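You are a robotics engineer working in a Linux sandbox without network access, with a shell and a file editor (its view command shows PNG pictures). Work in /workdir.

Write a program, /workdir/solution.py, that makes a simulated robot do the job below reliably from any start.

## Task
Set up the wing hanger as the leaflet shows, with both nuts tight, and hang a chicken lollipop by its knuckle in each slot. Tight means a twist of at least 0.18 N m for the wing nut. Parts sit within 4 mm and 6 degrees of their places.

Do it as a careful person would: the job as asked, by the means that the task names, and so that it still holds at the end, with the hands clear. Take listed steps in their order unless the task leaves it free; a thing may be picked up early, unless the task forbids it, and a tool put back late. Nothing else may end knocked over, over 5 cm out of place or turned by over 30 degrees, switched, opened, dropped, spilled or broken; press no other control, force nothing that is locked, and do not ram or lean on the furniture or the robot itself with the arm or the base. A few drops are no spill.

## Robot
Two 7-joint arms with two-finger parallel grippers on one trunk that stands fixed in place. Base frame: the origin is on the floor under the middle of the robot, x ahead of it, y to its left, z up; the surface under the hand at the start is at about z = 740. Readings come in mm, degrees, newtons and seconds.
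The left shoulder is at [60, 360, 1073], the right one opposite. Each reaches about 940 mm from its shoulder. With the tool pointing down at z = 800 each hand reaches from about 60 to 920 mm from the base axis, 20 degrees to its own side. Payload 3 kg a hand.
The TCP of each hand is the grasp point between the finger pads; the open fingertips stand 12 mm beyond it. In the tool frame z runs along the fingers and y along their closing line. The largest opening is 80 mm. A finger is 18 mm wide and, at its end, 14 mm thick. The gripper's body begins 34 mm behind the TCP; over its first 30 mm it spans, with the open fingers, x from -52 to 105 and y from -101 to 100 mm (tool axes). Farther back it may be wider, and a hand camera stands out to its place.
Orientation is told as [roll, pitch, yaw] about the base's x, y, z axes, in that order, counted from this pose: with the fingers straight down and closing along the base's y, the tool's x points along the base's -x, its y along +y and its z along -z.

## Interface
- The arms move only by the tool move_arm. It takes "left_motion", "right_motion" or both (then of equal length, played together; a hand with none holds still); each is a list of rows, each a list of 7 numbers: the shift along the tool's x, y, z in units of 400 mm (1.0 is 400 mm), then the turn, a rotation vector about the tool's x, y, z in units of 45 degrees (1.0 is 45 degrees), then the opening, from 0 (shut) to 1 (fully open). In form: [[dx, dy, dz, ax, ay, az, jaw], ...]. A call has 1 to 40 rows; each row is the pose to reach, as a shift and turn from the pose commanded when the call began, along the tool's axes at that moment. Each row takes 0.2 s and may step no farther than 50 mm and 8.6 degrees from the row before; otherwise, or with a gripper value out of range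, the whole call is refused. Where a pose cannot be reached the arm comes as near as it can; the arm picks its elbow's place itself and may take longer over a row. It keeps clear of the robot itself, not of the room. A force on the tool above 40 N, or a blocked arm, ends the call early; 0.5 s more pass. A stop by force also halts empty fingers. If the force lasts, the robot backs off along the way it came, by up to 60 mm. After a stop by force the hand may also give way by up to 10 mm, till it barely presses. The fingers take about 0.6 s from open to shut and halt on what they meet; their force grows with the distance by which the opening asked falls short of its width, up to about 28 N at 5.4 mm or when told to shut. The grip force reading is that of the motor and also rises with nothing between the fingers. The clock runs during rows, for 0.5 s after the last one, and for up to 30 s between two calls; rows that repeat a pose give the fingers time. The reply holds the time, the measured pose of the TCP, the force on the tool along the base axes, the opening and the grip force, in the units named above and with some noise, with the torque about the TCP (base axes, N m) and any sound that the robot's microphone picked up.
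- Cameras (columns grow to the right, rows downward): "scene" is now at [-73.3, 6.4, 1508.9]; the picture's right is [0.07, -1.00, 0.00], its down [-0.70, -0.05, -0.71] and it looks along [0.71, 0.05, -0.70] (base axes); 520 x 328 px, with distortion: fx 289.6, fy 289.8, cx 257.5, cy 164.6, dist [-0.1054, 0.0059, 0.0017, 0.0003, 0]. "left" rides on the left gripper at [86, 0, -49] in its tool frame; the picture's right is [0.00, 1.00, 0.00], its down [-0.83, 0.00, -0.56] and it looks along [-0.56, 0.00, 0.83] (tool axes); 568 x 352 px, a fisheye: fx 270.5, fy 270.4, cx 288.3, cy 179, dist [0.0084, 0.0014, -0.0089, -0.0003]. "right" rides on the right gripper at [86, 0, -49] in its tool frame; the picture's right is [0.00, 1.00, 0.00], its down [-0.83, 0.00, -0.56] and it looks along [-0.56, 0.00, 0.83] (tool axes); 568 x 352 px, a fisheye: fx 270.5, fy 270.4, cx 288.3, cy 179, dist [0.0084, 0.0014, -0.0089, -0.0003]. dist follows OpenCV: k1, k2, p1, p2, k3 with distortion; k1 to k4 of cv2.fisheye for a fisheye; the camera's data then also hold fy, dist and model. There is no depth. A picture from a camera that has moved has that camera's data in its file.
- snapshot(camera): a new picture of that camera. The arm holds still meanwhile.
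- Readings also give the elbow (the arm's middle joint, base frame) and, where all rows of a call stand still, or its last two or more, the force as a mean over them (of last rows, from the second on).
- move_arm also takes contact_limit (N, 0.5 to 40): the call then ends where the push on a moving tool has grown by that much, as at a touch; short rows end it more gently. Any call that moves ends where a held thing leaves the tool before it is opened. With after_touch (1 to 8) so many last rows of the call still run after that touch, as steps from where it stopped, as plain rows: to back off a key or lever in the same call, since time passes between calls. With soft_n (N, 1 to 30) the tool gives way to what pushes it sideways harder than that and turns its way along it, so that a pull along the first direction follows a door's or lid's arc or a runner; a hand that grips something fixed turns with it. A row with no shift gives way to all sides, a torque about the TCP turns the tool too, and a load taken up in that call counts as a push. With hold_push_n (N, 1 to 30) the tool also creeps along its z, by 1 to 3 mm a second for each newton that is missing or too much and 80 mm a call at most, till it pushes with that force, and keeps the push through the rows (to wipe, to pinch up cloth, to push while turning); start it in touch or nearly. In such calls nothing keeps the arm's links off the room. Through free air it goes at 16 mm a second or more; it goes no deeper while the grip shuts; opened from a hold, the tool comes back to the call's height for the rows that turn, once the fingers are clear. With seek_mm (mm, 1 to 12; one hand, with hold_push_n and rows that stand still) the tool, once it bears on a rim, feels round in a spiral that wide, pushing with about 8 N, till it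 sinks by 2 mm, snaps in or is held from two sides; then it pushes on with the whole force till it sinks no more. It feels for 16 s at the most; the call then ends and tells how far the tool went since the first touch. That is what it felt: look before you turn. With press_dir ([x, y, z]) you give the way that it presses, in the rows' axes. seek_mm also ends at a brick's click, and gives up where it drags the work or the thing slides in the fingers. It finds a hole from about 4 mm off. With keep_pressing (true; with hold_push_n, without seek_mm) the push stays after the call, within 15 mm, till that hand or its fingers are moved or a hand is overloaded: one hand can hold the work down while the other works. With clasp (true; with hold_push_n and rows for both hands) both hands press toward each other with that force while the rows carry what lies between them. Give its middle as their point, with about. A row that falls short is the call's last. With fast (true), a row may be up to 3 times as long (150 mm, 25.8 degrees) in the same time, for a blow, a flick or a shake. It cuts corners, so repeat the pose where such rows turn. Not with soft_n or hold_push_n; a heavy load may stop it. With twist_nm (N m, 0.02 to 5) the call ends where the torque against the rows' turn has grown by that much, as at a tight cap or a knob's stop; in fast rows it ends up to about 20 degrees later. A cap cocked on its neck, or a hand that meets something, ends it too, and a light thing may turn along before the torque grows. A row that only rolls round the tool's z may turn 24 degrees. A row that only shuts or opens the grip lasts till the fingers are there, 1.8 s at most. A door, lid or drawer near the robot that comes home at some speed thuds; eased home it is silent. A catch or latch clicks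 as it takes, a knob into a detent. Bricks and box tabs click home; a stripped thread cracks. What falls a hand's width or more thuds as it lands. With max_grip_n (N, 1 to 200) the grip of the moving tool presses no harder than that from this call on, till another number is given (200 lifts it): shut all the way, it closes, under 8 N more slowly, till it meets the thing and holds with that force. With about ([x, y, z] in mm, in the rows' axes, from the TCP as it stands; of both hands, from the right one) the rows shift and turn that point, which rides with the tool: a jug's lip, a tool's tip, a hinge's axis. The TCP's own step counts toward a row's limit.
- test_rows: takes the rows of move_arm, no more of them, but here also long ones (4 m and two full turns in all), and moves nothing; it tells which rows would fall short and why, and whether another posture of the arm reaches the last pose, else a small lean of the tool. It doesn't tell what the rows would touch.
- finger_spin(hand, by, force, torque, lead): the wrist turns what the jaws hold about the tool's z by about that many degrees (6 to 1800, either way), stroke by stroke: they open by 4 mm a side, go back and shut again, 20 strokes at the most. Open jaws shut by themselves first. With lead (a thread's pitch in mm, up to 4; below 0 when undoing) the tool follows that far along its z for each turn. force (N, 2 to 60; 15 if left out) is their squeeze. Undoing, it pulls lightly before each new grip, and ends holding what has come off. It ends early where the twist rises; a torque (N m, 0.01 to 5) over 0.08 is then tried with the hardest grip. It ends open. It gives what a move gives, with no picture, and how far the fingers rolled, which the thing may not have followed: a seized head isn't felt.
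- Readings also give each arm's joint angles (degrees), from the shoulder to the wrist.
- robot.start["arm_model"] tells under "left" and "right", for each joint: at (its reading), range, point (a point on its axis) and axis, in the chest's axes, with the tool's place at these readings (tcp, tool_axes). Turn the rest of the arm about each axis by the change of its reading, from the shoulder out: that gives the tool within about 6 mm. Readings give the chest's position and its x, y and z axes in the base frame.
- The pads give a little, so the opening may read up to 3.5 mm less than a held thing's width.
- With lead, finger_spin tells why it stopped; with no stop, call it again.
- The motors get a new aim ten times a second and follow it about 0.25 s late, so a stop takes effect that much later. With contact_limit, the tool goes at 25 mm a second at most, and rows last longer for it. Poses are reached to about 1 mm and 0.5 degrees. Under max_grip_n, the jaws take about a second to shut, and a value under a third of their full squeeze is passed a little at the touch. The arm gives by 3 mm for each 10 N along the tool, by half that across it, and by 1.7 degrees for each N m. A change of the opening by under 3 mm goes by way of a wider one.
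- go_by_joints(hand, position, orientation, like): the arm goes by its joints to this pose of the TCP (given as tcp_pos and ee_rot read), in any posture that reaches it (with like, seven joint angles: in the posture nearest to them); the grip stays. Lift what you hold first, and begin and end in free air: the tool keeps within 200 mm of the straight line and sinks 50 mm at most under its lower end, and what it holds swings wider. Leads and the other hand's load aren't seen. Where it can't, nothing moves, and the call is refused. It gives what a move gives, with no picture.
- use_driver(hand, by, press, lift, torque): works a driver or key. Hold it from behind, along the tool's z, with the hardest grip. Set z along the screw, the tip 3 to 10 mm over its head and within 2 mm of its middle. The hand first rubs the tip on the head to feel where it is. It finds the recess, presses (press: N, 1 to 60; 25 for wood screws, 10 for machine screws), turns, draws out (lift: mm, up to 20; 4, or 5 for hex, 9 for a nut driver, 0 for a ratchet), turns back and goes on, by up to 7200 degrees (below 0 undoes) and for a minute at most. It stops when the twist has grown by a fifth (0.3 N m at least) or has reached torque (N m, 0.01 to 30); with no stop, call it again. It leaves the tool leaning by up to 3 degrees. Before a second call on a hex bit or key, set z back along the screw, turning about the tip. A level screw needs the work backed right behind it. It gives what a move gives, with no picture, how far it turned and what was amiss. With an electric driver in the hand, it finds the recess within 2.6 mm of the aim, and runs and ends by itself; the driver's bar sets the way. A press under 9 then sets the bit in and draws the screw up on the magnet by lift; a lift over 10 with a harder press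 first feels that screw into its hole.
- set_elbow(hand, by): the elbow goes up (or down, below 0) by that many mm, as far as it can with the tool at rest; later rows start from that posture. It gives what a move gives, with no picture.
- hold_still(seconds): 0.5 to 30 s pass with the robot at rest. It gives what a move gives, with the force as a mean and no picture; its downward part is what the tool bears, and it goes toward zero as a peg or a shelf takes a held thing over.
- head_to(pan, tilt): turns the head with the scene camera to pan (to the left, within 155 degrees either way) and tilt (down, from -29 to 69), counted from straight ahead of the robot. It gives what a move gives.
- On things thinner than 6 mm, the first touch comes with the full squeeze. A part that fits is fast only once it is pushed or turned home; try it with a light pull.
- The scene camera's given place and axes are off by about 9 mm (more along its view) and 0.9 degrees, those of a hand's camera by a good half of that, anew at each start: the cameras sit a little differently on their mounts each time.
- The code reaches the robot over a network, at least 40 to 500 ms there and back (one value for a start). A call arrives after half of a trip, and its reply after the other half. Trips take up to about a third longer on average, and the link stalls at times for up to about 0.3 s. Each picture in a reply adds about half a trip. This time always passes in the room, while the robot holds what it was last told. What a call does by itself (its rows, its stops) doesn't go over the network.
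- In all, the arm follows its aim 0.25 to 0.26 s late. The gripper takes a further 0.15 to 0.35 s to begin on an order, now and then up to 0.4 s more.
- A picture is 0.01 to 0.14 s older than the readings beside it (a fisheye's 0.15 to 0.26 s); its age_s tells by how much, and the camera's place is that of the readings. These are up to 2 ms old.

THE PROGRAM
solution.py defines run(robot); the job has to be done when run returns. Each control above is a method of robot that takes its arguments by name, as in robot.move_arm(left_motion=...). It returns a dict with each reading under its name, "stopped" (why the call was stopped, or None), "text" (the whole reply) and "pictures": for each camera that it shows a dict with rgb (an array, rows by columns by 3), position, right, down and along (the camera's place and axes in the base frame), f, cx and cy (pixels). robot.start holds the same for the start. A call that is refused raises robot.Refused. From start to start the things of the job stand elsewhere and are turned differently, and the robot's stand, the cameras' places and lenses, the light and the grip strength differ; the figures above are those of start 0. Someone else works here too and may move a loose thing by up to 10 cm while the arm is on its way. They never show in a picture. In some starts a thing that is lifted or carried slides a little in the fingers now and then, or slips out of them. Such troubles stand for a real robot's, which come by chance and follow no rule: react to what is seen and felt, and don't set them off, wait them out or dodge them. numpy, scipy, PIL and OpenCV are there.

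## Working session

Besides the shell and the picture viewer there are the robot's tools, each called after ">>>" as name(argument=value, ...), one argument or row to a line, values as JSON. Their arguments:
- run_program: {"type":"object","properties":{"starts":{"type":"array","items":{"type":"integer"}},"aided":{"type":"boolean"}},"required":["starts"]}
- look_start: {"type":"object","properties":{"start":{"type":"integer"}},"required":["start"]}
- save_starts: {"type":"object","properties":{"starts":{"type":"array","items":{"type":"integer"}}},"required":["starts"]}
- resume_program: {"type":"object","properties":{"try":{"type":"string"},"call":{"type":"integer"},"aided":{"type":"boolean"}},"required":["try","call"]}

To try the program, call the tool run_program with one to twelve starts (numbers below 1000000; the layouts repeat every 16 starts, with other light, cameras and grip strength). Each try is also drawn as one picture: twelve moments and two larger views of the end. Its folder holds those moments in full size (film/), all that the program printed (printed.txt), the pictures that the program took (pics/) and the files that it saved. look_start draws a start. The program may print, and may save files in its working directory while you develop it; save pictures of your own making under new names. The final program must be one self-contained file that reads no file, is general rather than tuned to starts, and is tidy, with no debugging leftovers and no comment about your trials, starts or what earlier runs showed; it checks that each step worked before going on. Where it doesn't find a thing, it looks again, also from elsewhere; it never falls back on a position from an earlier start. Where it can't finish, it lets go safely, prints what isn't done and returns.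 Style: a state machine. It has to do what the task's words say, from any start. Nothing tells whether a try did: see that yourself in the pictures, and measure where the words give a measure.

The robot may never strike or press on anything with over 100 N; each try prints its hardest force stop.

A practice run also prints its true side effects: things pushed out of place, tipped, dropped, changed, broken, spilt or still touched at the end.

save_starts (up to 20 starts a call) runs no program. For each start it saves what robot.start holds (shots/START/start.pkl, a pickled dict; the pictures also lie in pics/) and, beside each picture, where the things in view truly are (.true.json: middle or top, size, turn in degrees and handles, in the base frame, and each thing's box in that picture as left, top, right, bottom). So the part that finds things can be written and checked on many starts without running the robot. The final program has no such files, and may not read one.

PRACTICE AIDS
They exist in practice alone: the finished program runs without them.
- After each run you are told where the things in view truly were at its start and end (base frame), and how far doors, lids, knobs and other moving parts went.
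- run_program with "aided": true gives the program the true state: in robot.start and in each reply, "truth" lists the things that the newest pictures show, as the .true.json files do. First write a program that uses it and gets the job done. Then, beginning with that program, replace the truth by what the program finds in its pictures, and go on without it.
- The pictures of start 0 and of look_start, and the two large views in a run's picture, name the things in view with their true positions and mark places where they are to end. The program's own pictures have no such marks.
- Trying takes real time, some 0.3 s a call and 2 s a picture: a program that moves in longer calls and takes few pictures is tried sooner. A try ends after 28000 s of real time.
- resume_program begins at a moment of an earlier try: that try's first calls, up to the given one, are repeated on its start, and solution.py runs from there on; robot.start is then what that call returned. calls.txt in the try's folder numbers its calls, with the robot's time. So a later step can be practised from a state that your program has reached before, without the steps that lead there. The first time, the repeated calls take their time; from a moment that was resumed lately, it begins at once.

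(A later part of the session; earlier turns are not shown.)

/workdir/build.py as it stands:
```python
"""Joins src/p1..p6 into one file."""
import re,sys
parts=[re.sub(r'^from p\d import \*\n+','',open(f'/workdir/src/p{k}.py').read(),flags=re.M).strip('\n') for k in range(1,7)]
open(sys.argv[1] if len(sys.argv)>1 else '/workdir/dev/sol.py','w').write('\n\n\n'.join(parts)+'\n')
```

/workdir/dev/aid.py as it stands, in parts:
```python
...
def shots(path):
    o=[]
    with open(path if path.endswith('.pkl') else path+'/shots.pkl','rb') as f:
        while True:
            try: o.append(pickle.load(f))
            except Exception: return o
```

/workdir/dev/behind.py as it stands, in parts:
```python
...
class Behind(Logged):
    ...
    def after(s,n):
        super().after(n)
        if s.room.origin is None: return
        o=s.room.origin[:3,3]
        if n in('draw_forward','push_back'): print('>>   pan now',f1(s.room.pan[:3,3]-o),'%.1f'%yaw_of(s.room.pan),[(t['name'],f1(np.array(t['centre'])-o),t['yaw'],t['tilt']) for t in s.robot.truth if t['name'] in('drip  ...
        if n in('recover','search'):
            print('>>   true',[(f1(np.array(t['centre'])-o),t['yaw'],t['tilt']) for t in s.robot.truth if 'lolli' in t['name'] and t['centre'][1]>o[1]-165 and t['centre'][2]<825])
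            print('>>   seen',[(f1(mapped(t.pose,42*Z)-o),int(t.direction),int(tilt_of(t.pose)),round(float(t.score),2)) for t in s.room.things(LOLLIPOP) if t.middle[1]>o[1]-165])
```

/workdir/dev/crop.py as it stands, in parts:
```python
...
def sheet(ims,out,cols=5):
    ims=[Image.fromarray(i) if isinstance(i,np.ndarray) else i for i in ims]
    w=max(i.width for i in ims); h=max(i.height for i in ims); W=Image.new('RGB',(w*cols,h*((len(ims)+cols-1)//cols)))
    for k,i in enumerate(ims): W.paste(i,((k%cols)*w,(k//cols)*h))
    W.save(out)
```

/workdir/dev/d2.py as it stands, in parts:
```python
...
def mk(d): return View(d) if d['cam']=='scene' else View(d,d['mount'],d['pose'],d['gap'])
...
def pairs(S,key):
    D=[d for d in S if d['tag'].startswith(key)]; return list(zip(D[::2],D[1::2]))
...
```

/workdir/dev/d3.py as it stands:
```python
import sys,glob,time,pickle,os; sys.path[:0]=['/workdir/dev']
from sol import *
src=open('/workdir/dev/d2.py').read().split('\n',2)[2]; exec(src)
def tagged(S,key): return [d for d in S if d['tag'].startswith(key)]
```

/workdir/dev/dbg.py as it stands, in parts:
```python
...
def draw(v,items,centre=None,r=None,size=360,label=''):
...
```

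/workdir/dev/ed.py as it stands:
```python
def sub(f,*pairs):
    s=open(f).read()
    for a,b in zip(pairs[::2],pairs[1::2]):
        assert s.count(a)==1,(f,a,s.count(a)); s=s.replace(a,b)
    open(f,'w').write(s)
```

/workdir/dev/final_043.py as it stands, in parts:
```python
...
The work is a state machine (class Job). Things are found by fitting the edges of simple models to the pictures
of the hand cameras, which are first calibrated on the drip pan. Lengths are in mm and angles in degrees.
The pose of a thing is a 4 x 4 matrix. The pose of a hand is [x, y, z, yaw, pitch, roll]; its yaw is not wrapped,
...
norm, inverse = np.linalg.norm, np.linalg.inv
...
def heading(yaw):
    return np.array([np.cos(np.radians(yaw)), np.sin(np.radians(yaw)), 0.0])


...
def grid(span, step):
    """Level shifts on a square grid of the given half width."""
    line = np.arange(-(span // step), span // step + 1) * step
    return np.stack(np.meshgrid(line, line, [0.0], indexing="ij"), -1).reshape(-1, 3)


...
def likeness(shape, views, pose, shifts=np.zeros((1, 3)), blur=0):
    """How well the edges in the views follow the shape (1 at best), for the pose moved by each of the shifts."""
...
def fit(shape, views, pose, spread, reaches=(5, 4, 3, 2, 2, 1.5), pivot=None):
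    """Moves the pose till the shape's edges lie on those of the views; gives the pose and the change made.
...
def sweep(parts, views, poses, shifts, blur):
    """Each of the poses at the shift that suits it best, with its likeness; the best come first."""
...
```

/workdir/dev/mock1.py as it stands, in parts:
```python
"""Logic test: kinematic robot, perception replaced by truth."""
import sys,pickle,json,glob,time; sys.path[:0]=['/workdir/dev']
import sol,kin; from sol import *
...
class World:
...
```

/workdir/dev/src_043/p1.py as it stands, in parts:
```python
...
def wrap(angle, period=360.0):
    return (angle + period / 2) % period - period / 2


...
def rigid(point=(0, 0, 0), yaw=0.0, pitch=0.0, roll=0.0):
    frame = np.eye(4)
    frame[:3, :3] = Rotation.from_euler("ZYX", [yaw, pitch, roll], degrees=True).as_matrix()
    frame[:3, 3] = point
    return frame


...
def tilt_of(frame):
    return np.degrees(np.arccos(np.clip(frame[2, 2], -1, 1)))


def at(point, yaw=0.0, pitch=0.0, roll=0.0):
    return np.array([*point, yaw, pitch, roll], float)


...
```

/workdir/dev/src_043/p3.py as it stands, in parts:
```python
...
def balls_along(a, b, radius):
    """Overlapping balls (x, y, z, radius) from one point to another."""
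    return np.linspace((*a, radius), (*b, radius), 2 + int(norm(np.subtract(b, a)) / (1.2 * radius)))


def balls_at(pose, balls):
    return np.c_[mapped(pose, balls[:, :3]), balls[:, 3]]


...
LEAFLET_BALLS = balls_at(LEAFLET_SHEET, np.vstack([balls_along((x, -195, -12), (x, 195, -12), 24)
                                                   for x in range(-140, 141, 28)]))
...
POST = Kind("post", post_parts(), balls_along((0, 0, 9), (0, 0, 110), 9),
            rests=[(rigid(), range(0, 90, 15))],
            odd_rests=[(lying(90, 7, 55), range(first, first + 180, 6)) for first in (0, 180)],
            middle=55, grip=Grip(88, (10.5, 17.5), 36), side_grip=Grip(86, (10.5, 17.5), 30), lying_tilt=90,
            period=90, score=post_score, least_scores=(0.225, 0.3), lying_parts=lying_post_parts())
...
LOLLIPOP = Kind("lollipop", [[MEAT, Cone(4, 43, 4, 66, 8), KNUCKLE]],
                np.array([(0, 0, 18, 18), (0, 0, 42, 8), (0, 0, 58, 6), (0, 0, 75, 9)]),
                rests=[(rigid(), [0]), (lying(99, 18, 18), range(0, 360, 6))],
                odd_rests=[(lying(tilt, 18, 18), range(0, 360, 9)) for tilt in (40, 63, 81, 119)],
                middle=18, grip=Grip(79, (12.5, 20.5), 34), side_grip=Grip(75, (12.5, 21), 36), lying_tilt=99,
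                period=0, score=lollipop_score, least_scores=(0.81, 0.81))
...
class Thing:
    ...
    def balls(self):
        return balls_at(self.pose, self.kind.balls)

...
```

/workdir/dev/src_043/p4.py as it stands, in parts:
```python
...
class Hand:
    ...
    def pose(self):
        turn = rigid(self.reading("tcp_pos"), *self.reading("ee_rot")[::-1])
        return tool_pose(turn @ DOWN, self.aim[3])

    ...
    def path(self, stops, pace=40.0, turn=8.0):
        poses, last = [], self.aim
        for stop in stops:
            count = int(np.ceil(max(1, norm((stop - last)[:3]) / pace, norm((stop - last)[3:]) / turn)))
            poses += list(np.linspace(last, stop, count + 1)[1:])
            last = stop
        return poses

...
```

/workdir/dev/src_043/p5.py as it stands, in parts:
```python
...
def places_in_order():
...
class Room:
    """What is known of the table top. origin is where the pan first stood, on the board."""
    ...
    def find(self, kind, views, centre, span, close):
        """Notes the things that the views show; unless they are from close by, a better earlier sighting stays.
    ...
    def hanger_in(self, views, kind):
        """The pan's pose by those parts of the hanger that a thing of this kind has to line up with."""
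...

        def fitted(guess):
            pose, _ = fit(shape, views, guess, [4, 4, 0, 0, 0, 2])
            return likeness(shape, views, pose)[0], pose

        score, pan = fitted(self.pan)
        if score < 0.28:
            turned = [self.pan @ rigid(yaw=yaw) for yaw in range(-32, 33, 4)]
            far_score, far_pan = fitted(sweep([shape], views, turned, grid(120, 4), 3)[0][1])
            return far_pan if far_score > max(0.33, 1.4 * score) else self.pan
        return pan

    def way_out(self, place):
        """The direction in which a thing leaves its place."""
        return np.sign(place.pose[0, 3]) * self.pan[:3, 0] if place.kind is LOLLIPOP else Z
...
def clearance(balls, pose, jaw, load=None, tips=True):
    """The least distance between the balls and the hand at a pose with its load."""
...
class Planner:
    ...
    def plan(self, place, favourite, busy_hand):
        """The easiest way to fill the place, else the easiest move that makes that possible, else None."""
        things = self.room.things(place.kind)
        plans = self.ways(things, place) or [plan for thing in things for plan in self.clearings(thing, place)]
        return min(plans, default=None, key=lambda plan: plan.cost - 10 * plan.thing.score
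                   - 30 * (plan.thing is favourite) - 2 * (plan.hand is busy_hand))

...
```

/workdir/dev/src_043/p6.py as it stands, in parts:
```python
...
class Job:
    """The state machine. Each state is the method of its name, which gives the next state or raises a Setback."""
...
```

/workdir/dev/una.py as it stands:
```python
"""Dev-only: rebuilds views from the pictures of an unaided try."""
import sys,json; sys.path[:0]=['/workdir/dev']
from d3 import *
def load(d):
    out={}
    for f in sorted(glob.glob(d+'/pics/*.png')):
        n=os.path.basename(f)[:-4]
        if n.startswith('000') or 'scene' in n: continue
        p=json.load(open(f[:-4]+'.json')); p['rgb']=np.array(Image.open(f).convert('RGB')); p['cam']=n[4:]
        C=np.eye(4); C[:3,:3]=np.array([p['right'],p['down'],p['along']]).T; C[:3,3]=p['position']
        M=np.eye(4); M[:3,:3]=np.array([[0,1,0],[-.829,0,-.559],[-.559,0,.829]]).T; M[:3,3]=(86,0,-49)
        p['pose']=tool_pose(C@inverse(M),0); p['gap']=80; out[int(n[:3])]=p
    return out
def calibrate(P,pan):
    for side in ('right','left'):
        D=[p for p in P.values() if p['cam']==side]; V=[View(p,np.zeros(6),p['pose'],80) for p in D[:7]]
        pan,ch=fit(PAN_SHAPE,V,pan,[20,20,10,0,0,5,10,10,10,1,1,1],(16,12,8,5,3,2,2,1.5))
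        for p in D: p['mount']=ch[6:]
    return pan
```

View /workdir/runs/043_start122/film.png

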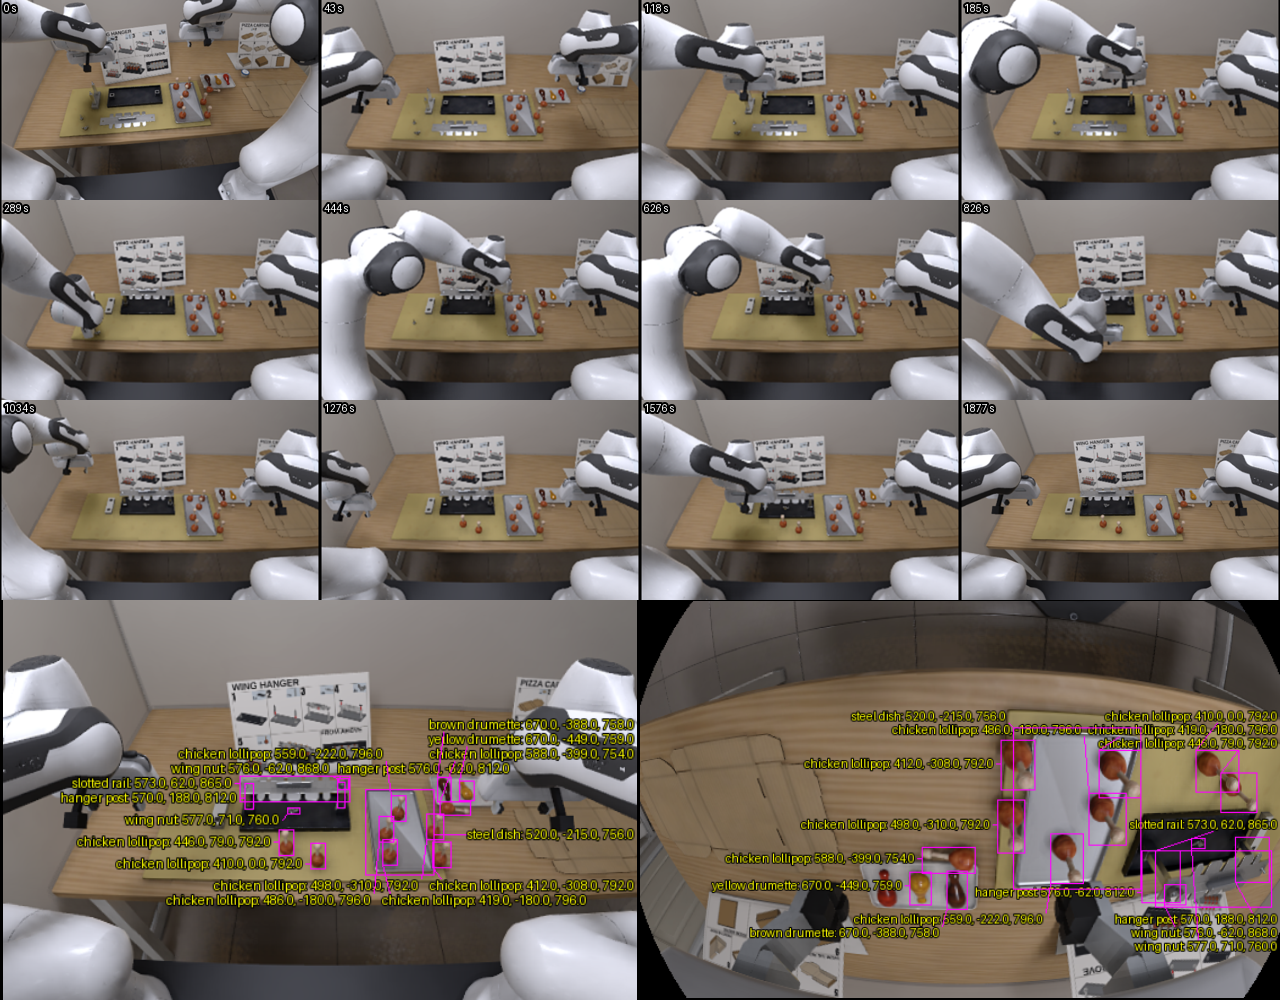

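```bash
cd /workdir; cat > /tmp/t2.py <<'E'
import sys; sys.path[:0]=['/workdir/dev']
from una import *
import mock1
P,pan=pickle.load(open('/tmp/p124.pkl','rb'))
w=mock1.World(12); j=Job(w); r=j.room; r.origin=r.pan=pan; r.leaflet=balls_at(pan@rigid((140,96,-10),-3),LEAFLET_BALLS)
feet=[t.pose[:3,3] for t in w.things if t.kind is POST]; r.holder=balls_along(*feet,24)
for q,p in enumerate(r.places): p.filled=q<12
V=[mk(P[k]) for k in (728,731)]
F=r.find(LOLLIPOP,V,np.array([452,46,750.]),170,False)
for t in F: print(t.middle-pan[:3,3],t.direction,tilt_of(t.pose),t.score)
sheet([draw(v,[(t.shape,t.pose) for t in F]) for v in V],'a.png',2)
print(j.planner.plan(r.places[12],None,None))
th=F[0]; balls=r.balls(but=[th]); pickle.dump(th.pose,open('/tmp/th.pkl','wb'))
h=j.hands[0]
for off in range(-45,46,15):
  for turn in (0,180):
    o=[]
    for pitch in (24,12,0,-12,-24,-36):
      o.append('/'.join('%d'%clearance(balls,at(th.middle+4*Z,th.direction+turn+off,pitch,roll),54) for roll in(-20,0,20)))
    print(int(wrap(th.direction+turn+off)),o)
E
python3 /tmp/t2.py
```

```text
[-82.  -6.  10.] 97.44535406683475 97.2544903566485 0.9801972737886361
None
52 ['-18/-18/-18', '-18/-18/-18', '-10/-18/-18', '-10/-18/-18', '-10/-16/-18', '-10/-10/-18']
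-127 ['-18/-16/-10', '-18/-18/-10', '-18/-18/-10', '-18/-18/-18', '-18/-18/-18', '-18/-18/-18']
67 ['-18/-18/-18', '-18/-18/-18', '-18/-18/-18', '-15/-18/-18', '-10/-18/-18', '-10/-16/-18']
-112 ['-18/-18/-10', '-18/-18/-15', '-18/-18/-18', '-18/-18/-18', '-18/-18/-18', '-18/-18/-18']
82 ['-18/-18/-18', '-14/-18/-18', '-18/-18/-18', '-18/-18/-18', '-18/-18/-18', '-12/-18/-18']
-97 ['-18/-18/-18', '-18/-18/-18', '-18/-18/-18', '-18/-18/-14', '-18/-18/-18', '-18/-18/-18']
97 ['-18/-18/-18', '-18/-18/-18', '-10/-18/-18', '-15/-18/-18', '-18/-18/-18', '-18/-18/-18']
-82 ['-18/-18/-18', '-18/-18/-15', '-18/-18/-10', '-18/-18/-18', '-18/-18/-18', '-18/-18/-18']
112 ['-16/-18/-18', '-18/-18/-18', '-18/-18/-18', '-16/-18/-18', '-18/-18/-18', '-18/-18/-18']
-67 ['-18/-18/-18', '-18/-18/-16', '-18/-18/-18', '-18/-18/-18', '-18/-18/-16', '-18/-18/-17']
127 ['-10/-18/-18', '-10/-18/-18', '-18/-18/-18', '-18/-18/-18', '-18/-18/-18', '-18/-18/-18']
-52 ['-18/-18/-18', '-18/-18/-18', '-18/-18/-18', '-18/-18/-10', '-18/-18/-10', '-18/-18/-10']
142 ['-10/-18/-18', '-10/-18/-18', '-10/-18/-18', '-18/-18/-18', '-18/-18/-18', '-18/-18/-18']
-37 ['-18/-18/-18', '-18/-18/-18', '-18/-18/-10', '-18/-18/-10', '-18/-18/-10', '-18/-18/-6']
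```

View /workdir/v/a.png

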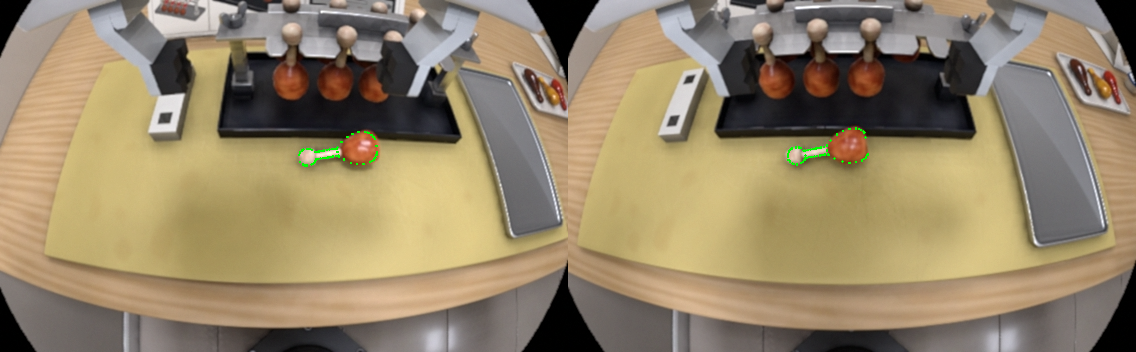

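```bash
cd /workdir; sed -n 312,357p runs/043_start122/calls.txt | awk '{printf "%s:%s:%s%s ",$1,$2,substr($4,1,4),$5}'; echo; for d in runs/043* runs/042* runs/038* runs/037*; do echo -n "$d: "; awk '{dt=$2-t; t=$2; if($4=="go_by_joints"){n++; if(dt>3.5) printf "%s(%.0fs) ",$1,dt}} END{print " n=" n}' $d/calls.txt; done; grep -h "GBJ" runs/042_start1/joints.txt | cut -c1-160 | head -70; cat dev/elb.py | head -30
```

```text
312:475.1:move 313:476.2:go_b 314:477.9:move 315:480.1:move 316:480.1:snap 317:481.5:move 318:481.6:snap 319:482.7:move 320:483.7:move 321:484.8:move 322:486.6:move 323:487.8:go_b 324:489.6:move 325:490.8:go_b 326:492.9:move 327:494.5:move 328:496.2:move 329:496.3:snap 330:497.3:go_b 331:498.7:move 332:498.7:snap 333:509.8:move 334:511.3:move 335:512.4:go_b 336:513.9:move 337:516.6:move 338:516.7:snap 339:518.1:move 340:518.1:snap 341:521.9:move 342:522.2:snap 343:523.2:move 344:525.8:move 345:526.7:move 346:527.7:move 347:528.6:move 348:530.0:move 349:531.5:move 350:532.5:move 351:535.0:move 352:536.7:move 353:537.8:go_b 354:540.7:move 355:540.7:snap 356:543.7:move 357:544.5:move 
runs/043_start112: 200(6s)  n=21
runs/043_start114: 86(5s)  n=46
runs/043_start116:  n=26
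runs/043_start117: 108(7s) 321(4s) 607(5s) 643(6s)  n=47
runs/043_start122: 544(16s) 582(12s) 673(15s) 679(12s) 744(14s) 750(12s) 755(15s) 762(13s) 791(12s) 812(11s) 825(14s) 845(13s) 851(15s)  n=74
runs/043_start124: 72(20s) 81(5s) 201(5s) 553(4s) 678(6s) 751(6s) 831(6s)  n=88
runs/043_start126: 303(15s) 703(6s)  n=38
runs/043_start127: 77(14s) 87(4s) 207(5s) 443(8s)  n=39
runs/042_start1: 80(6s) 299(6s) 399(4s) 557(4s) 589(4s) 682(4s)  n=90
runs/042_start3: 71(15s) 770(5s)  n=33
runs/042_start8: 77(14s)  n=36
runs/042_start9: 66(4s) 76(14s) 307(4s)  n=46
runs/038_start110: 197(5s) 299(11s) 390(20s) 404(19s) 419(19s) 425(19s) 431(16s)  n=48
runs/038_start111: 75(27s) 85(9s) 90(7s) 202(11s) 212(10s)  n=43
runs/038_start96: 75(27s) 475(21s) 510(24s) 542(17s)  n=38
runs/038_start98: 85(13s) 524(4s) 598(10s)  n=56
runs/037_start104: 74(31s)  n=21
runs/037_start107: 74(31s) 196(10s)  n=16
runs/037_start99: 73(31s)  n=31
10 GBJ14.5 r 445.7 -201.5 1014.6 0.1 0.0 0.0 G 79.9 0.0 E 37.5 -366.3 1396.9 J 19.1 -18.5 3.2 147.4 1.3 51.1 21.3
13 GBJ18.2 r 546.1 -27.6 990.5 0.1 0.0 0.0 G 79.9 0.1 E 180.1 -282.3 1365.6 J 29.8 11.9 4.7 115.5 -1.2 52.6 35.1
26 GBJ35.1 r 523.4 -125.2 914.9 20.1 0.0 22.0 G 79.9 0.0 E 183.9 -313.9 1369.5 J 18.4 9.5 3.9 132.4 32.9 42.1 -23.3
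37 GBJ51.7 l 540.5 40.6 990.6 0.1 0.0 0.0 G 80.1 0.1 E 173.6 287.7 1369.0 J 30.5 10.0 3.2 118.2 -0.7 51.9 34.1
50 GBJ68.4 l 528.2 125.4 915.8 -20.0 0.1 -22.0 G 80.1 0.0 E 187.3 318.5 1370.5 J 13.2 10.1 8.9 131.6 31.3 42.2 -22.3
54 GBJ73.7 l 567.8 124.9 915.1 -84.9 -5.0 -0.2 G 80.1 0.0 E 204.1 300.7 1361.0 J 20.0 13.6 4.1 126.6 5.8 37.6 -65.4
69 GBJ108.3 l 392.2 112.1 940.3 -0.1 10.0 0.0 G 80.1 0.1 E 94.7 333.0 1394.9 J 33.2 -6.6 1.7 146.1 7.8 49.0 29.2
74 GBJ128.4 l 484.5 375.4 1040.1 -0.1 0.1 -0.2 G 80.1 0.1 E 36.1 364.1 1398.7 J 0.7 -19.1 -2.7 143.9 -0.9 55.3 -1.5
80 GBJ140.4 r 412.4 -177.7 940.2 0.2 10.1 0.2 G 79.9 0.0 E 87.1 -347.0 1399.4 J 24.0 -9.1 1.9 148.9 6.3 49.5 21.2
83 GBJ144.2 r 412.4 -387.7 940.6 0.2 10.1 0.2 G 79.9 0.1 E 53.2 -366.4 1398.4 J -1.5 -16.1 -2.9 155.8 -1.8 50.4 -3.1
97 GBJ170.8 r 449.9 90.3 934.2 0.1 0.1 0.1 G 79.9 0.0 E 176.2 -230.0 1349.8 J 46.6 17.7 2.6 116.5 -0.9 45.9 49.6
128 GBJ215.3 r 485.0 -375.4 1040.0 0.2 -0.1 0.0 G 80.3 0.0 E 35.8 -364.7 1398.2 J 0.4 -19.1 -2.4 143.9 -0.9 55.1 -1.6
156 GBJ253.6 l 562.4 93.5 940.5 -0.1 0.0 0.1 G 79.9 0.0 E 193.6 292.8 1360.5 J 24.7 13.1 3.4 122.1 -1.2 44.9 28.7
165 GBJ263.1 l 376.5 -26.5 862.4 0.0 0.0 0.1 G 79.9 0.0 E 159.9 246.8 1365.8 J 48.0 12.9 2.6 137.5 -1.3 29.8 51.6
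180 GBJ289.3 l 393.8 15.2 915.9 -96.6 0.2 -0.2 G 9.9 43.0 E 133.2 291.0 1384.8 J 33.8 3.1 12.1 140.7 -1.2 36.6 -49.8
200 GBJ322.7 l 344.0 278.7 862.3 0.0 0.2 -0.3 G 80.2 0.1 E 68.6 419.7 1394.0 J 44.4 -17.9 -37.6 173.8 -27.6 23.1 33.9
202 GBJ326.5 l 354.8 252.9 862.6 -38.1 0.3 0.0 G 27.3 0.1 E 86.0 397.3 1398.1 J 46.1 -13.9 -32.0 170.9 -19.7 22.4 -4.9
203 GBJ327.8 l 355.5 252.4 862.7 -38.2 0.3 0.0 G 27.3 0.1 E 79.1 375.2 1397.3 J 33.4 -12.6 -16.3 171.2 -9.9 21.4 -11.5
204 GBJ329.1 l 355.6 252.8 862.7 -38.2 0.3 -0.1 G 27.3 0.1 E 73.7 359.9 1398.4 J 22.9 -12.3 -3.6 171.4 -2.2 21.2 -16.7
299 GBJ500.7 l 364.1 333.9 862.7 0.2 0.0 0.0 G 79.6 0.0 E 63.5 367.2 1398.8 J 8.9 -14.0 -5.0 173.2 -3.4 20.8 7.4
301 GBJ503.6 l 371.6 315.0 862.5 -37.6 0.1 0.1 G 27.6 0.0 E 77.1 361.3 1398.5 J 9.9 -12.3 -2.0 171.5 -1.5 20.9 -28.3
313 GBJ520.3 l 380.6 291.3 873.8 -83.0 0.2 -0.3 G 3.2 43.1 E 72.1 360.0 1395.1 J 15.1 -12.7 -3.6 168.9 -2.1 24.1 -69.4
316 GBJ524.8 l 470.4 136.6 914.7 -13.5 -0.2 0.2 G 3.2 42.7 E 139.6 316.9 1385.8 J 17.1 1.3 11.5 143.4 -0.8 35.2 15.8
388 GBJ658.3 l 581.4 135.4 940.4 -50.3 -0.1 -0.2 G 44.6 0.1 E 202.5 304.8 1361.8 J 19.5 13.0 3.8 122.4 -0.9 44.7 -26.5
399 GBJ673.9 l 417.2 -160.9 902.3 -0.1 -0.1 -0.1 G 80.1 0.0 E 183.7 191.2 1317.6 J 52.3 26.0 3.5 108.8 -2.2 45.1 56.9
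454 GBJ756.2 l 485.3 374.6 1040.1 -0.1 0.0 -0.2 G 79.5 0.0 E 35.9 360.8 1398.7 J -0.5 -19.0 -1.4 143.8 -0.3 55.1 -1.8
460 GBJ765.9 r 420.8 -193.4 902.8 0.2 -0.1 0.0 G 80.3 0.0 E 99.3 -342.5 1397.8 J 22.5 -7.3 2.4 156.5 0.5 30.8 24.2
482 GBJ799.7 r 485.3 -374.7 1040.0 -0.1 0.0 0.1 G 80.0 0.1 E 33.6 -363.7 1400.1 J 0.2 -19.0 -2.2 143.8 -0.8 55.2 -1.3
485 GBJ805.1 l 504.2 212.2 985.7 -0.1 0.0 -0.2 G 79.5 0.0 E 98.0 339.9 1394.2 J 12.2 -6.9 6.2 140.3 1.2 46.5 17.4
521 GBJ863.8 r 589.5 75.9 940.0 0.0 -0.1 0.0 G 79.9 0.0 E 247.0 -213.8 1298.2 J 36.8 31.6 3.2 93.4 -2.0 55.0 40.7
557 GBJ917.3 r 468.3 -358.6 903.6 0.0 -0.1 0.1 G 80.0 0.1 E 112.0 -360.7 1395.3 J 1.1 -5.8 -1.0 154.5 0.0 31.2 0.1
581 GBJ951.3 r 589.2 -15.1 940.3 0.0 0.0 0.1 G 80.0 0.1 E 231.4 -257.7 1330.1 J 29.6 22.6 3.8 107.8 -1.9 49.6 34.3
589 GBJ963.0 r 447.3 -433.8 889.5 0.0 0.0 0.1 G 80.0 0.0 E 108.4 -368.4 1396.8 J -8.9 -5.6 -2.0 157.3 -0.3 28.3 -10.6
601 GBJ980.2 r 483.8 -255.5 937.8 0.0 0.0 0.0 G 15.9 42.7 E 106.6 -345.8 1395.6 J 12.2 -6.4 1.7 148.3 0.4 38.1 13.6
604 GBJ985.0 r 503.7 24.5 937.2 -0.1 0.0 0.1 G 15.9 42.3 E 188.5 -251.1 1354.6 J 38.1 16.1 2.9 118.3 -1.1 45.6 41.7
638 GBJ1034.1 r 568.6 -170.7 940.8 89.8 -24.2 0.3 G 15.5 43.2 E 183.1 -328.3 1375.4 J 11.5 8.2 4.6 130.9 36.7 40.1 -102.2
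641 GBJ1039.0 r 495.8 -172.8 940.4 14.8 -24.0 -0.1 G 15.5 43.7 E 110.7 -333.2 1396.4 J 8.3 -4.6 12.5 155.9 -18.9 5.1 24.8
642 GBJ1040.4 r 495.8 -172.8 940.3 14.7 -23.9 -0.1 G 15.5 42.8 E 114.3 -337.2 1394.0 J 15.5 -4.5 4.8 155.7 -22.2 5.4 27.3
644 GBJ1043.4 r 503.2 -24.3 940.1 14.8 -24.0 0.1 G 15.5 42.9 E 157.5 -292.1 1375.0 J 33.3 7.1 1.9 138.3 -35.1 14.5 52.8
654 GBJ1057.8 r 535.8 -6.5 940.5 0.1 0.0 0.1 G 79.9 0.1 E 199.3 -262.5 1352.6 J 32.5 16.7 4.3 116.9 -1.6 46.5 37.6
660 GBJ1065.8 r 437.3 -387.2 940.5 0.2 9.8 0.0 G 79.9 0.0 E 76.1 -362.8 1399.3 J -1.5 -11.9 -2.5 151.7 -1.6 50.1 -3.0
672 GBJ1087.2 r 437.7 -166.7 940.2 0.0 10.0 0.0 G 79.9 0.1 E 108.5 -335.1 1395.2 J 23.8 -4.7 1.9 143.9 5.8 50.0 21.6
682 GBJ1104.5 r 438.2 53.2 940.1 -0.1 10.0 0.2 G 79.9 0.0 E 173.8 -247.3 1356.2 J 43.2 14.8 2.5 118.3 8.3 54.1 40.6
689 GBJ1122.4 r 485.2 -374.9 1040.3 0.2 0.0 -0.1 G 79.9 0.0 E 36.5 -365.2 1400.0 J 1.3 -19.1 -3.2 143.8 -1.4 55.2 -1.1
703 GBJ1144.4 l 437.9 470.3 940.5 -0.2 10.0 -0.1 G 79.5 0.0 E 91.1 371.9 1401.0 J -11.6 -9.4 -3.9 149.0 -4.2 50.2 -12.5
711 GBJ1155.3 l 562.6 54.0 940.0 0.0 0.1 -0.1 G 79.5 0.0 E 207.6 279.4 1353.0 J 27.4 16.1 4.1 117.8 -1.5 46.1 32.4
715 GBJ1160.8 l 571.7 -9.1 922.2 -45.0 0.1 0.0 G 35.9 0.0 E 228.3 248.4 1327.9 J 32.0 24.1 4.2 108.4 -2.4 47.7 -7.6
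725 GBJ1180.9 l 460.9 11.3 931.5 -90.4 -0.3 0.1 G 35.9 0.0 E 160.0 275.1 1371.6 J 38.8 8.5 2.2 130.5 -0.3 40.9 -49.1
750 GBJ1218.1 l 587.2 195.6 881.8 -41.1 -2.5 -20.7 G 33.6 43.4 E 244.9 325.2 1342.0 J 9.5 20.5 3.3 120.2 24.0 49.8 -46.2
765 GBJ1242.9 l 393.0 308.0 862.8 -0.1 0.1 0.3 G 79.8 0.0 E 91.1 353.0 1400.6 J 6.9 -8.8 2.2 167.5 0.2 21.5 8.8
777 GBJ1263.0 l 383.7 354.5 881.0 9.0 -20.5 0.0 G 15.3 43.1 E 57.7 264.1 1384.7 J -37.6 -17.3 63.4 170.8 87.1 3.6 -50.5
778 GBJ1264.4 l 383.5 354.9 881.5 9.0 -20.5 -0.1 G 15.3 43.0 E 70.2 300.9 1394.3 J -20.2 -12.2 44.6 172.2 79.0 -2.7 -45.4
779 GBJ1265.6 l 383.4 354.4 881.4 9.0 -20.5 -0.1 G 15.3 43.1 E 71.5 311.6 1397.8 J -12.7 -11.4 36.6 173.1 74.2 -4.4 -41.5
780 GBJ1266.5 l 383.4 354.4 881.4 9.0 -20.5 -0.1 G 15.3 43.3 E 70.2 312.9 1394.3 J -12.8 -11.4 36.7 173.1 74.2 -4.4 -41.5
782 GBJ1269.9 l 392.1 315.3 881.4 34.1 9.8 0.0 G 15.3 42.9 E 73.4 270.9 1388.9 J -46.8 -17.6 57.5 161.1 33.5 41.3 14.7
783 GBJ1271.3 l 392.1 315.6 881.6 34.1 9.8 0.0 G 15.2 42.6 E 76.9 310.4 1396.0 J -29.7 -13.0 38.5 161.9 23.9 38.3 21.6
784 GBJ1272.8 l 392.1 315.8 881.2 34.1 9.8 0.1 G 15.2 43.3 E 82.9 337.4 1398.6 J -12.1 -11.1 19.5 162.3 16.9 36.8 26.5
785 GBJ1274.2 l 392.2 315.9 881.7 34.1 9.8 0.0 G 15.2 43.1 E 82.9 356.1 1400.7 J 2.3 -10.6 3.9 162.5 12.0 36.2 30.0
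797 GBJ1293.7 l 392.3 188.4 899.7 0.0 -0.3 0.1 G 80.0 0.1 E 76.8 345.3 1398.5 J 22.2 -10.6 5.6 160.8 1.6 29.6 26.3
813 GBJ1316.6 l 381.1 -112.7 953.2 -4.6 0.0 -0.1 G 15.4 43.2 E 146.8 241.4 1365.6 J 51.2 12.3 4.7 121.2 -1.3 46.4 52.1
843 GBJ1362.9 l 519.8 219.8 888.3 -140.9 10.7 0.2 G 33.9 42.8 E 166.3 324.3 1376.3 J 14.4 5.6 2.8 144.6 -21.6 25.2 -104.5
855 GBJ1383.1 l 430.8 233.6 870.5 -23.5 1.6 -0.1 G 79.7 0.0 E 126.9 333.4 1390.7 J 8.9 -2.1 10.1 156.8 0.7 26.8 -5.1
858 GBJ1386.8 l 423.5 228.3 868.1 0.0 0.2 -0.2 G 79.7 0.2 E 119.2 333.2 1395.0 J 8.7 -2.8 11.5 158.7 2.0 24.2 18.4
870 GBJ1407.4 l 419.6 268.3 842.8 -0.1 -21.2 0.1 G 15.2 43.0 E 49.5 139.4 1315.4 J -65.7 -36.5 104.5 159.0 106.2 20.6 -57.5
871 GBJ1408.5 l 418.7 268.7 842.2 -0.1 -21.2 0.1 G 15.2 42.8 E 16.1 111.3 1283.3 J -61.9 -45.4 102.5 160.1 106.7 28.8 -53.5
872 GBJ1409.4 l 418.8 268.6 842.2 -0.1 -21.2 0.1 G 15.2 42.5 E 21.1 114.1 1284.2 J -61.9 -45.3 102.5 160.1 106.7 28.7 -53.5
874 GBJ1412.3 l 416.3 254.9 844.6 31.6 13.2 -0.1 G 15.2 43.5 E 88.7 141.0 1313.7 J -76.7 -39.1 96.8 150.0 62.7 58.0 -0.3
876 GBJ1415.2 l 413.4 241.6 846.5 63.4 48.2 -0.1 G 15.2 42.5 E 193.4 193.2 1316.7 J -107.5 -34.1 109.7 143.5 71.3 85.6 11.8
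882 GBJ1425.3 l 410.3 229.4 883.8 90.0 76.8 0.0 G 36.3 0.1 E 227.6 224.5 1318.7 J -120.6 -33.2 113.5 151.4 91.2 107.2 13.0
883 GBJ1426.3 l 410.6 230.3 883.7 90.0 76.9 -0.1 G 36.3 0.0 E 228.8 217.5 1312.1 J -119.3 -35.1 112.3 151.4 92.1 109.0 13.0
"""Dev-only: how the elbow moves."""
import sys,pickle; sys.path[:0]=['/workdir/dev']
from sol import *
np.set_printoptions(precision=0,suppress=True,linewidth=200)
def run(robot):
    L=[]
    class R:
        start=robot.start; Refused=robot.Refused
        def move_arm(s,**k):
            r=robot.move_arm(**k); L.append((k,{a:b for a,b in r.items() if a not in('pictures',)})); return r
    f=open('log.txt','w')
    for side in ('left',):
        h=Hand(R(),side); g=h.sign
        def show(t): print(t,h.pose,'E',h.reading('elbow'),'J',h.reading('joint angles'),h.reply['stopped'] or '',file=f,flush=True)
        def go(*p,n=1):
            a=h.aim.copy(); b=np.array(p,float)*[1,g,1,g,1,g]
            for k in range(1,n+1): h.try_move(a+(b-a)*k/n,rest=2 if k==n else 0); show('')
        def elbow(by):
            h.reply=robot.set_elbow(hand=side,by=by); L.append(({'elbow':by},dict(h.reply))); show('set %d'%by); print('   ',[l for l in h.reply['text'].split('\n') if not l.startswith(('left_','right_','chest','head','left j','right j'))],file=f)
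        show('start'); go(340,380,1030,0,0,0); go(541,324,900,0,0,0)
        go(541,324,900,-91,-22,0,n=4); h.move(rest=20); show('wait'); go(541,324,900,0,0,0,n=2); h.move(rest=20); show('wait')
        go(340,380,1030,0,0,0,n=2); elbow(200); elbow(200)
        go(541,324,900,0,0,0); go(541,324,900,-91,-22,0); elbow(200); go(541,324,830,-91,-22,0); go(541,324,900,-91,-22,0)
        go(560,262,940,90,77,0,n=6); elbow(200); go(560,262,900,90,77,0); go(560,262,940,0,0,0,n=3); elbow(200)
        go(560,262,940,90,77,0,n=3); go(560,262,940,0,0,0); go(340,380,1030,0,0,0); elbow(200)
        go(680,100,980,0,0,0); go(680,100,980,-120,0,0,n=2); go(680,100,980,60,0,0,n=2); go(680,100,980,0,0,0)
        h.roll(90); show('roll'); h.roll(-179); show('roll'); h.roll(89); show('roll')
        go(340,380,1030,0,0,0); elbow(-40); elbow(-40); elbow(200)
    pickle.dump(L,open('elb.pkl','wb'))
```

```bash
cd /workdir; python3 - <<'E'
import sys; sys.path.insert(0,'dev')
from ed import sub
sub('src/p5.py','''        def fitted(guess):
            pose, _ = fit(shape, views, guess, [4, 4, 0, 0, 0, 2])
            return likeness(shape, views, pose)[0], pose

        score, pan = fitted(self.pan)
        if score < 0.28:
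            turned = [self.pan @ rigid(yaw=yaw) for yaw in range(-32, 33, 4)]
            far_score, far_pan = fitted(sweep([shape], views, turned, grid(120, 4), 3)[0][1])
            return far_pan if far_score > max(0.33, 1.4 * score) else self.pan
        return pan
''','''        def fitted(guess):
            turned = [guess @ rigid(yaw=yaw) for yaw in np.arange(-3, 3.1, 0.75)]
            _, guess = sweep([shape], views, turned, grid(10.5, 1.5), 1)[0]
            pose, _ = fit(shape, views, guess, [4, 4, 0, 0, 0, 2], (3, 2, 2, 1.5))
            return likeness(shape, views, pose)[0], pose

        score, pan = fitted(self.pan)
        if score < 0.28:
            guesses = [self.pan @ rigid(yaw=yaw) for yaw in range(-32, 33, 4)]
            far_score, far_pan = fitted(sweep([shape], views, guesses, grid(120, 4), 3)[0][1])
            return far_pan if far_score > max(0.33, 1.4 * score) else self.pan
        return pan
''')
E
python3 build.py; cat > dev/y1.py <<'E'
import sys; sys.path[:0]=['/workdir/dev']
from d3 import *
import final_043 as old, sol
rng=np.random.default_rng(1); out=[]
for d in sys.argv[2:]:
    S=shots(d); names=[p.name for p in places_in_order()]
    G=[[a,b] for a,b in pairs(S,'check') if a['tag']==b['tag']]+[[a] for a in S if a['tag'].startswith('install') and 'rail' not in a['tag']]
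    for g in G:
        i=names.index(g[0]['tag'].split(' ',1)[1])
        if i>5 and rng.random()<.6: continue
        near=sorted([x for x in S if x['cam']!='scene' and abs(x['call']-g[0]['call'])<6],key=lambda x:abs(x['call']-g[0]['call']))
        T=[t for x in near for t in x['truth'] if t['name']==('slotted rail' if i>2 else 'drip pan')]
        if not T: continue
        true=rigid((*T[0]['centre'][:2],750.3),wrap(T[0]['yaw']+90,180)); V=[mk(x) for x in g]; row=[]
        for size in (0,5):
            prior=true@rigid(size*heading(rng.uniform(0,360)),size*rng.uniform(-.3,.3))
            for m in (old,sol):
                r=m.Room(); r.origin=r.pan=prior
                for q,p in enumerate(r.places): p.filled=q<i
                t0=time.time(); p=r.hanger_in(V,r.places[i].kind); row.append((p@r.places[i].pose)[:2,3]-(true@r.places[i].pose)[:2,3])
        out.append((d[-11:],g[0]['tag'][:5],min(i,5) if i!=4 else 3,np.array(row),time.time()-t0,g[0]['call']))
pickle.dump(out,open(sys.argv[1],'wb'))
E
(python3 dev/y1.py /tmp/o1.pkl runs/042* runs/036* runs/033* & python3 dev/y1.py /tmp/o2.pkl runs/034* runs/035* runs/032*; wait); cat > /tmp/r.py <<'E'
import pickle,numpy as np
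np.set_printoptions(precision=1,suppress=True,linewidth=200)
O=pickle.load(open('/tmp/o1.pkl','rb'))+pickle.load(open('/tmp/o2.pkl','rb'))
for tag in('check','insta'):
  for i in (0,1,2,3,5):
    E=np.array([np.linalg.norm(o[3],axis=1) for o in O if o[1]==tag and o[2]==i])
    if len(E): print(tag,i,len(E),'mean',E.mean(0),'max',E.max(0),'t %.2f'%np.mean([o[4] for o in O if o[1]==tag and o[2]==i]),'diff %.1f'%max(np.linalg.norm(o[3][0]-o[3][1]) for o in O if o[1]==tag and o[2]==i))
for o in O:
    if np.linalg.norm(o[3][[1,3]],axis=1).max()>3: print(o[0],o[1],o[2],o[5],o[3].ravel())
E
python3 /tmp/r.py
```

```text
check 0 15 mean [0.6 0.6 1.6 0.6] max [1.  1.  6.2 1. ] t 0.09 diff 0.0
check 1 16 mean [0.7 0.7 2.4 0.7] max [1.5 1.5 6.9 1.5] t 0.11 diff 0.0
check 2 15 mean [0. 0. 5. 5.] max [0. 0. 5. 5.] t 5.72 diff 0.0
check 3 28 mean [1.1 1.1 1.4 1.1] max [3.2 3.2 4.  3.2] t 0.16 diff 0.0
check 5 38 mean [0.7 0.7 1.2 0.7] max [2.1 2.1 5.6 2.1] t 0.09 diff 0.9
insta 0 15 mean [0.6 0.6 2.  0.6] max [1.2 1.2 4.8 1.2] t 0.05 diff 0.0
insta 1 15 mean [0.6 0.6 0.6 0.6] max [0.9 0.9 0.9 0.9] t 0.05 diff 0.0
insta 3 26 mean [1.1 1.  1.5 1.1] max [2.4 2.1 4.3 2.4] t 0.08 diff 1.5
insta 5 52 mean [0.8 0.9 1.7 1.1] max [2.3 3.3 6.3 5.8] t 0.05 diff 1.9
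/042_start1 check 2 192 [ 0.   0.   0.   0.   0.1 -5.   0.1 -5. ]
/042_start1 insta 5 918 [ 1.2  2.  -0.   3.3  1.3  2.3 -0.   3.3]
/042_start3 check 2 181 [ 0.   0.   0.   0.  -2.7  4.2 -2.7  4.2]
/042_start3 insta 5 485 [0.  0.  0.  0.  1.8 5.5 1.8 5.5]
/042_start8 check 2 193 [0.  0.  0.  0.  1.3 4.8 1.3 4.8]
/042_start9 check 2 191 [ 0.   0.   0.   0.  -2.  -4.6 -2.  -4.6]
036_start65 check 2 266 [ 0.   0.   0.   0.   2.3 -4.5  2.3 -4.5]
036_start70 check 2 193 [ 0.   0.   0.   0.   3.4 -3.7  3.4 -3.7]
036_start71 check 2 187 [ 0.   0.   0.   0.  -4.4  2.4 -4.4  2.4]
033_start17 check 2 207 [ 0.   0.   0.   0.   1.2 -4.9  1.2 -4.9]
033_start23 check 2 187 [ 0.  0.  0.  0. -3.  4. -3.  4.]
034_start66 check 2 194 [ 0.   0.   0.   0.   0.1 -5.   0.1 -5. ]
034_start78 check 2 189 [ 0.   0.   0.   0.  -2.8 -4.1 -2.8 -4.1]
034_start79 check 2 201 [0.  0.  0.  0.  1.3 4.8 1.3 4.8]
034_start79 check 3 422 [ 2.6 -1.9  2.6 -1.9  2.6 -1.9  2.6 -1.9]
035_start69 check 2 189 [ 0.   0.   0.   0.  -0.3 -5.  -0.3 -5. ]
035_start74 check 2 192 [ 0.  0.  0.  0. -4.  3. -4.  3.]
035_start76 check 2 257 [ 0.   0.   0.   0.  -3.7  3.3 -3.7  3.3]
035_start76 insta 5 782 [ 0.   0.   1.3  1.3 -2.4  4.8  5.2  2.5]
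```

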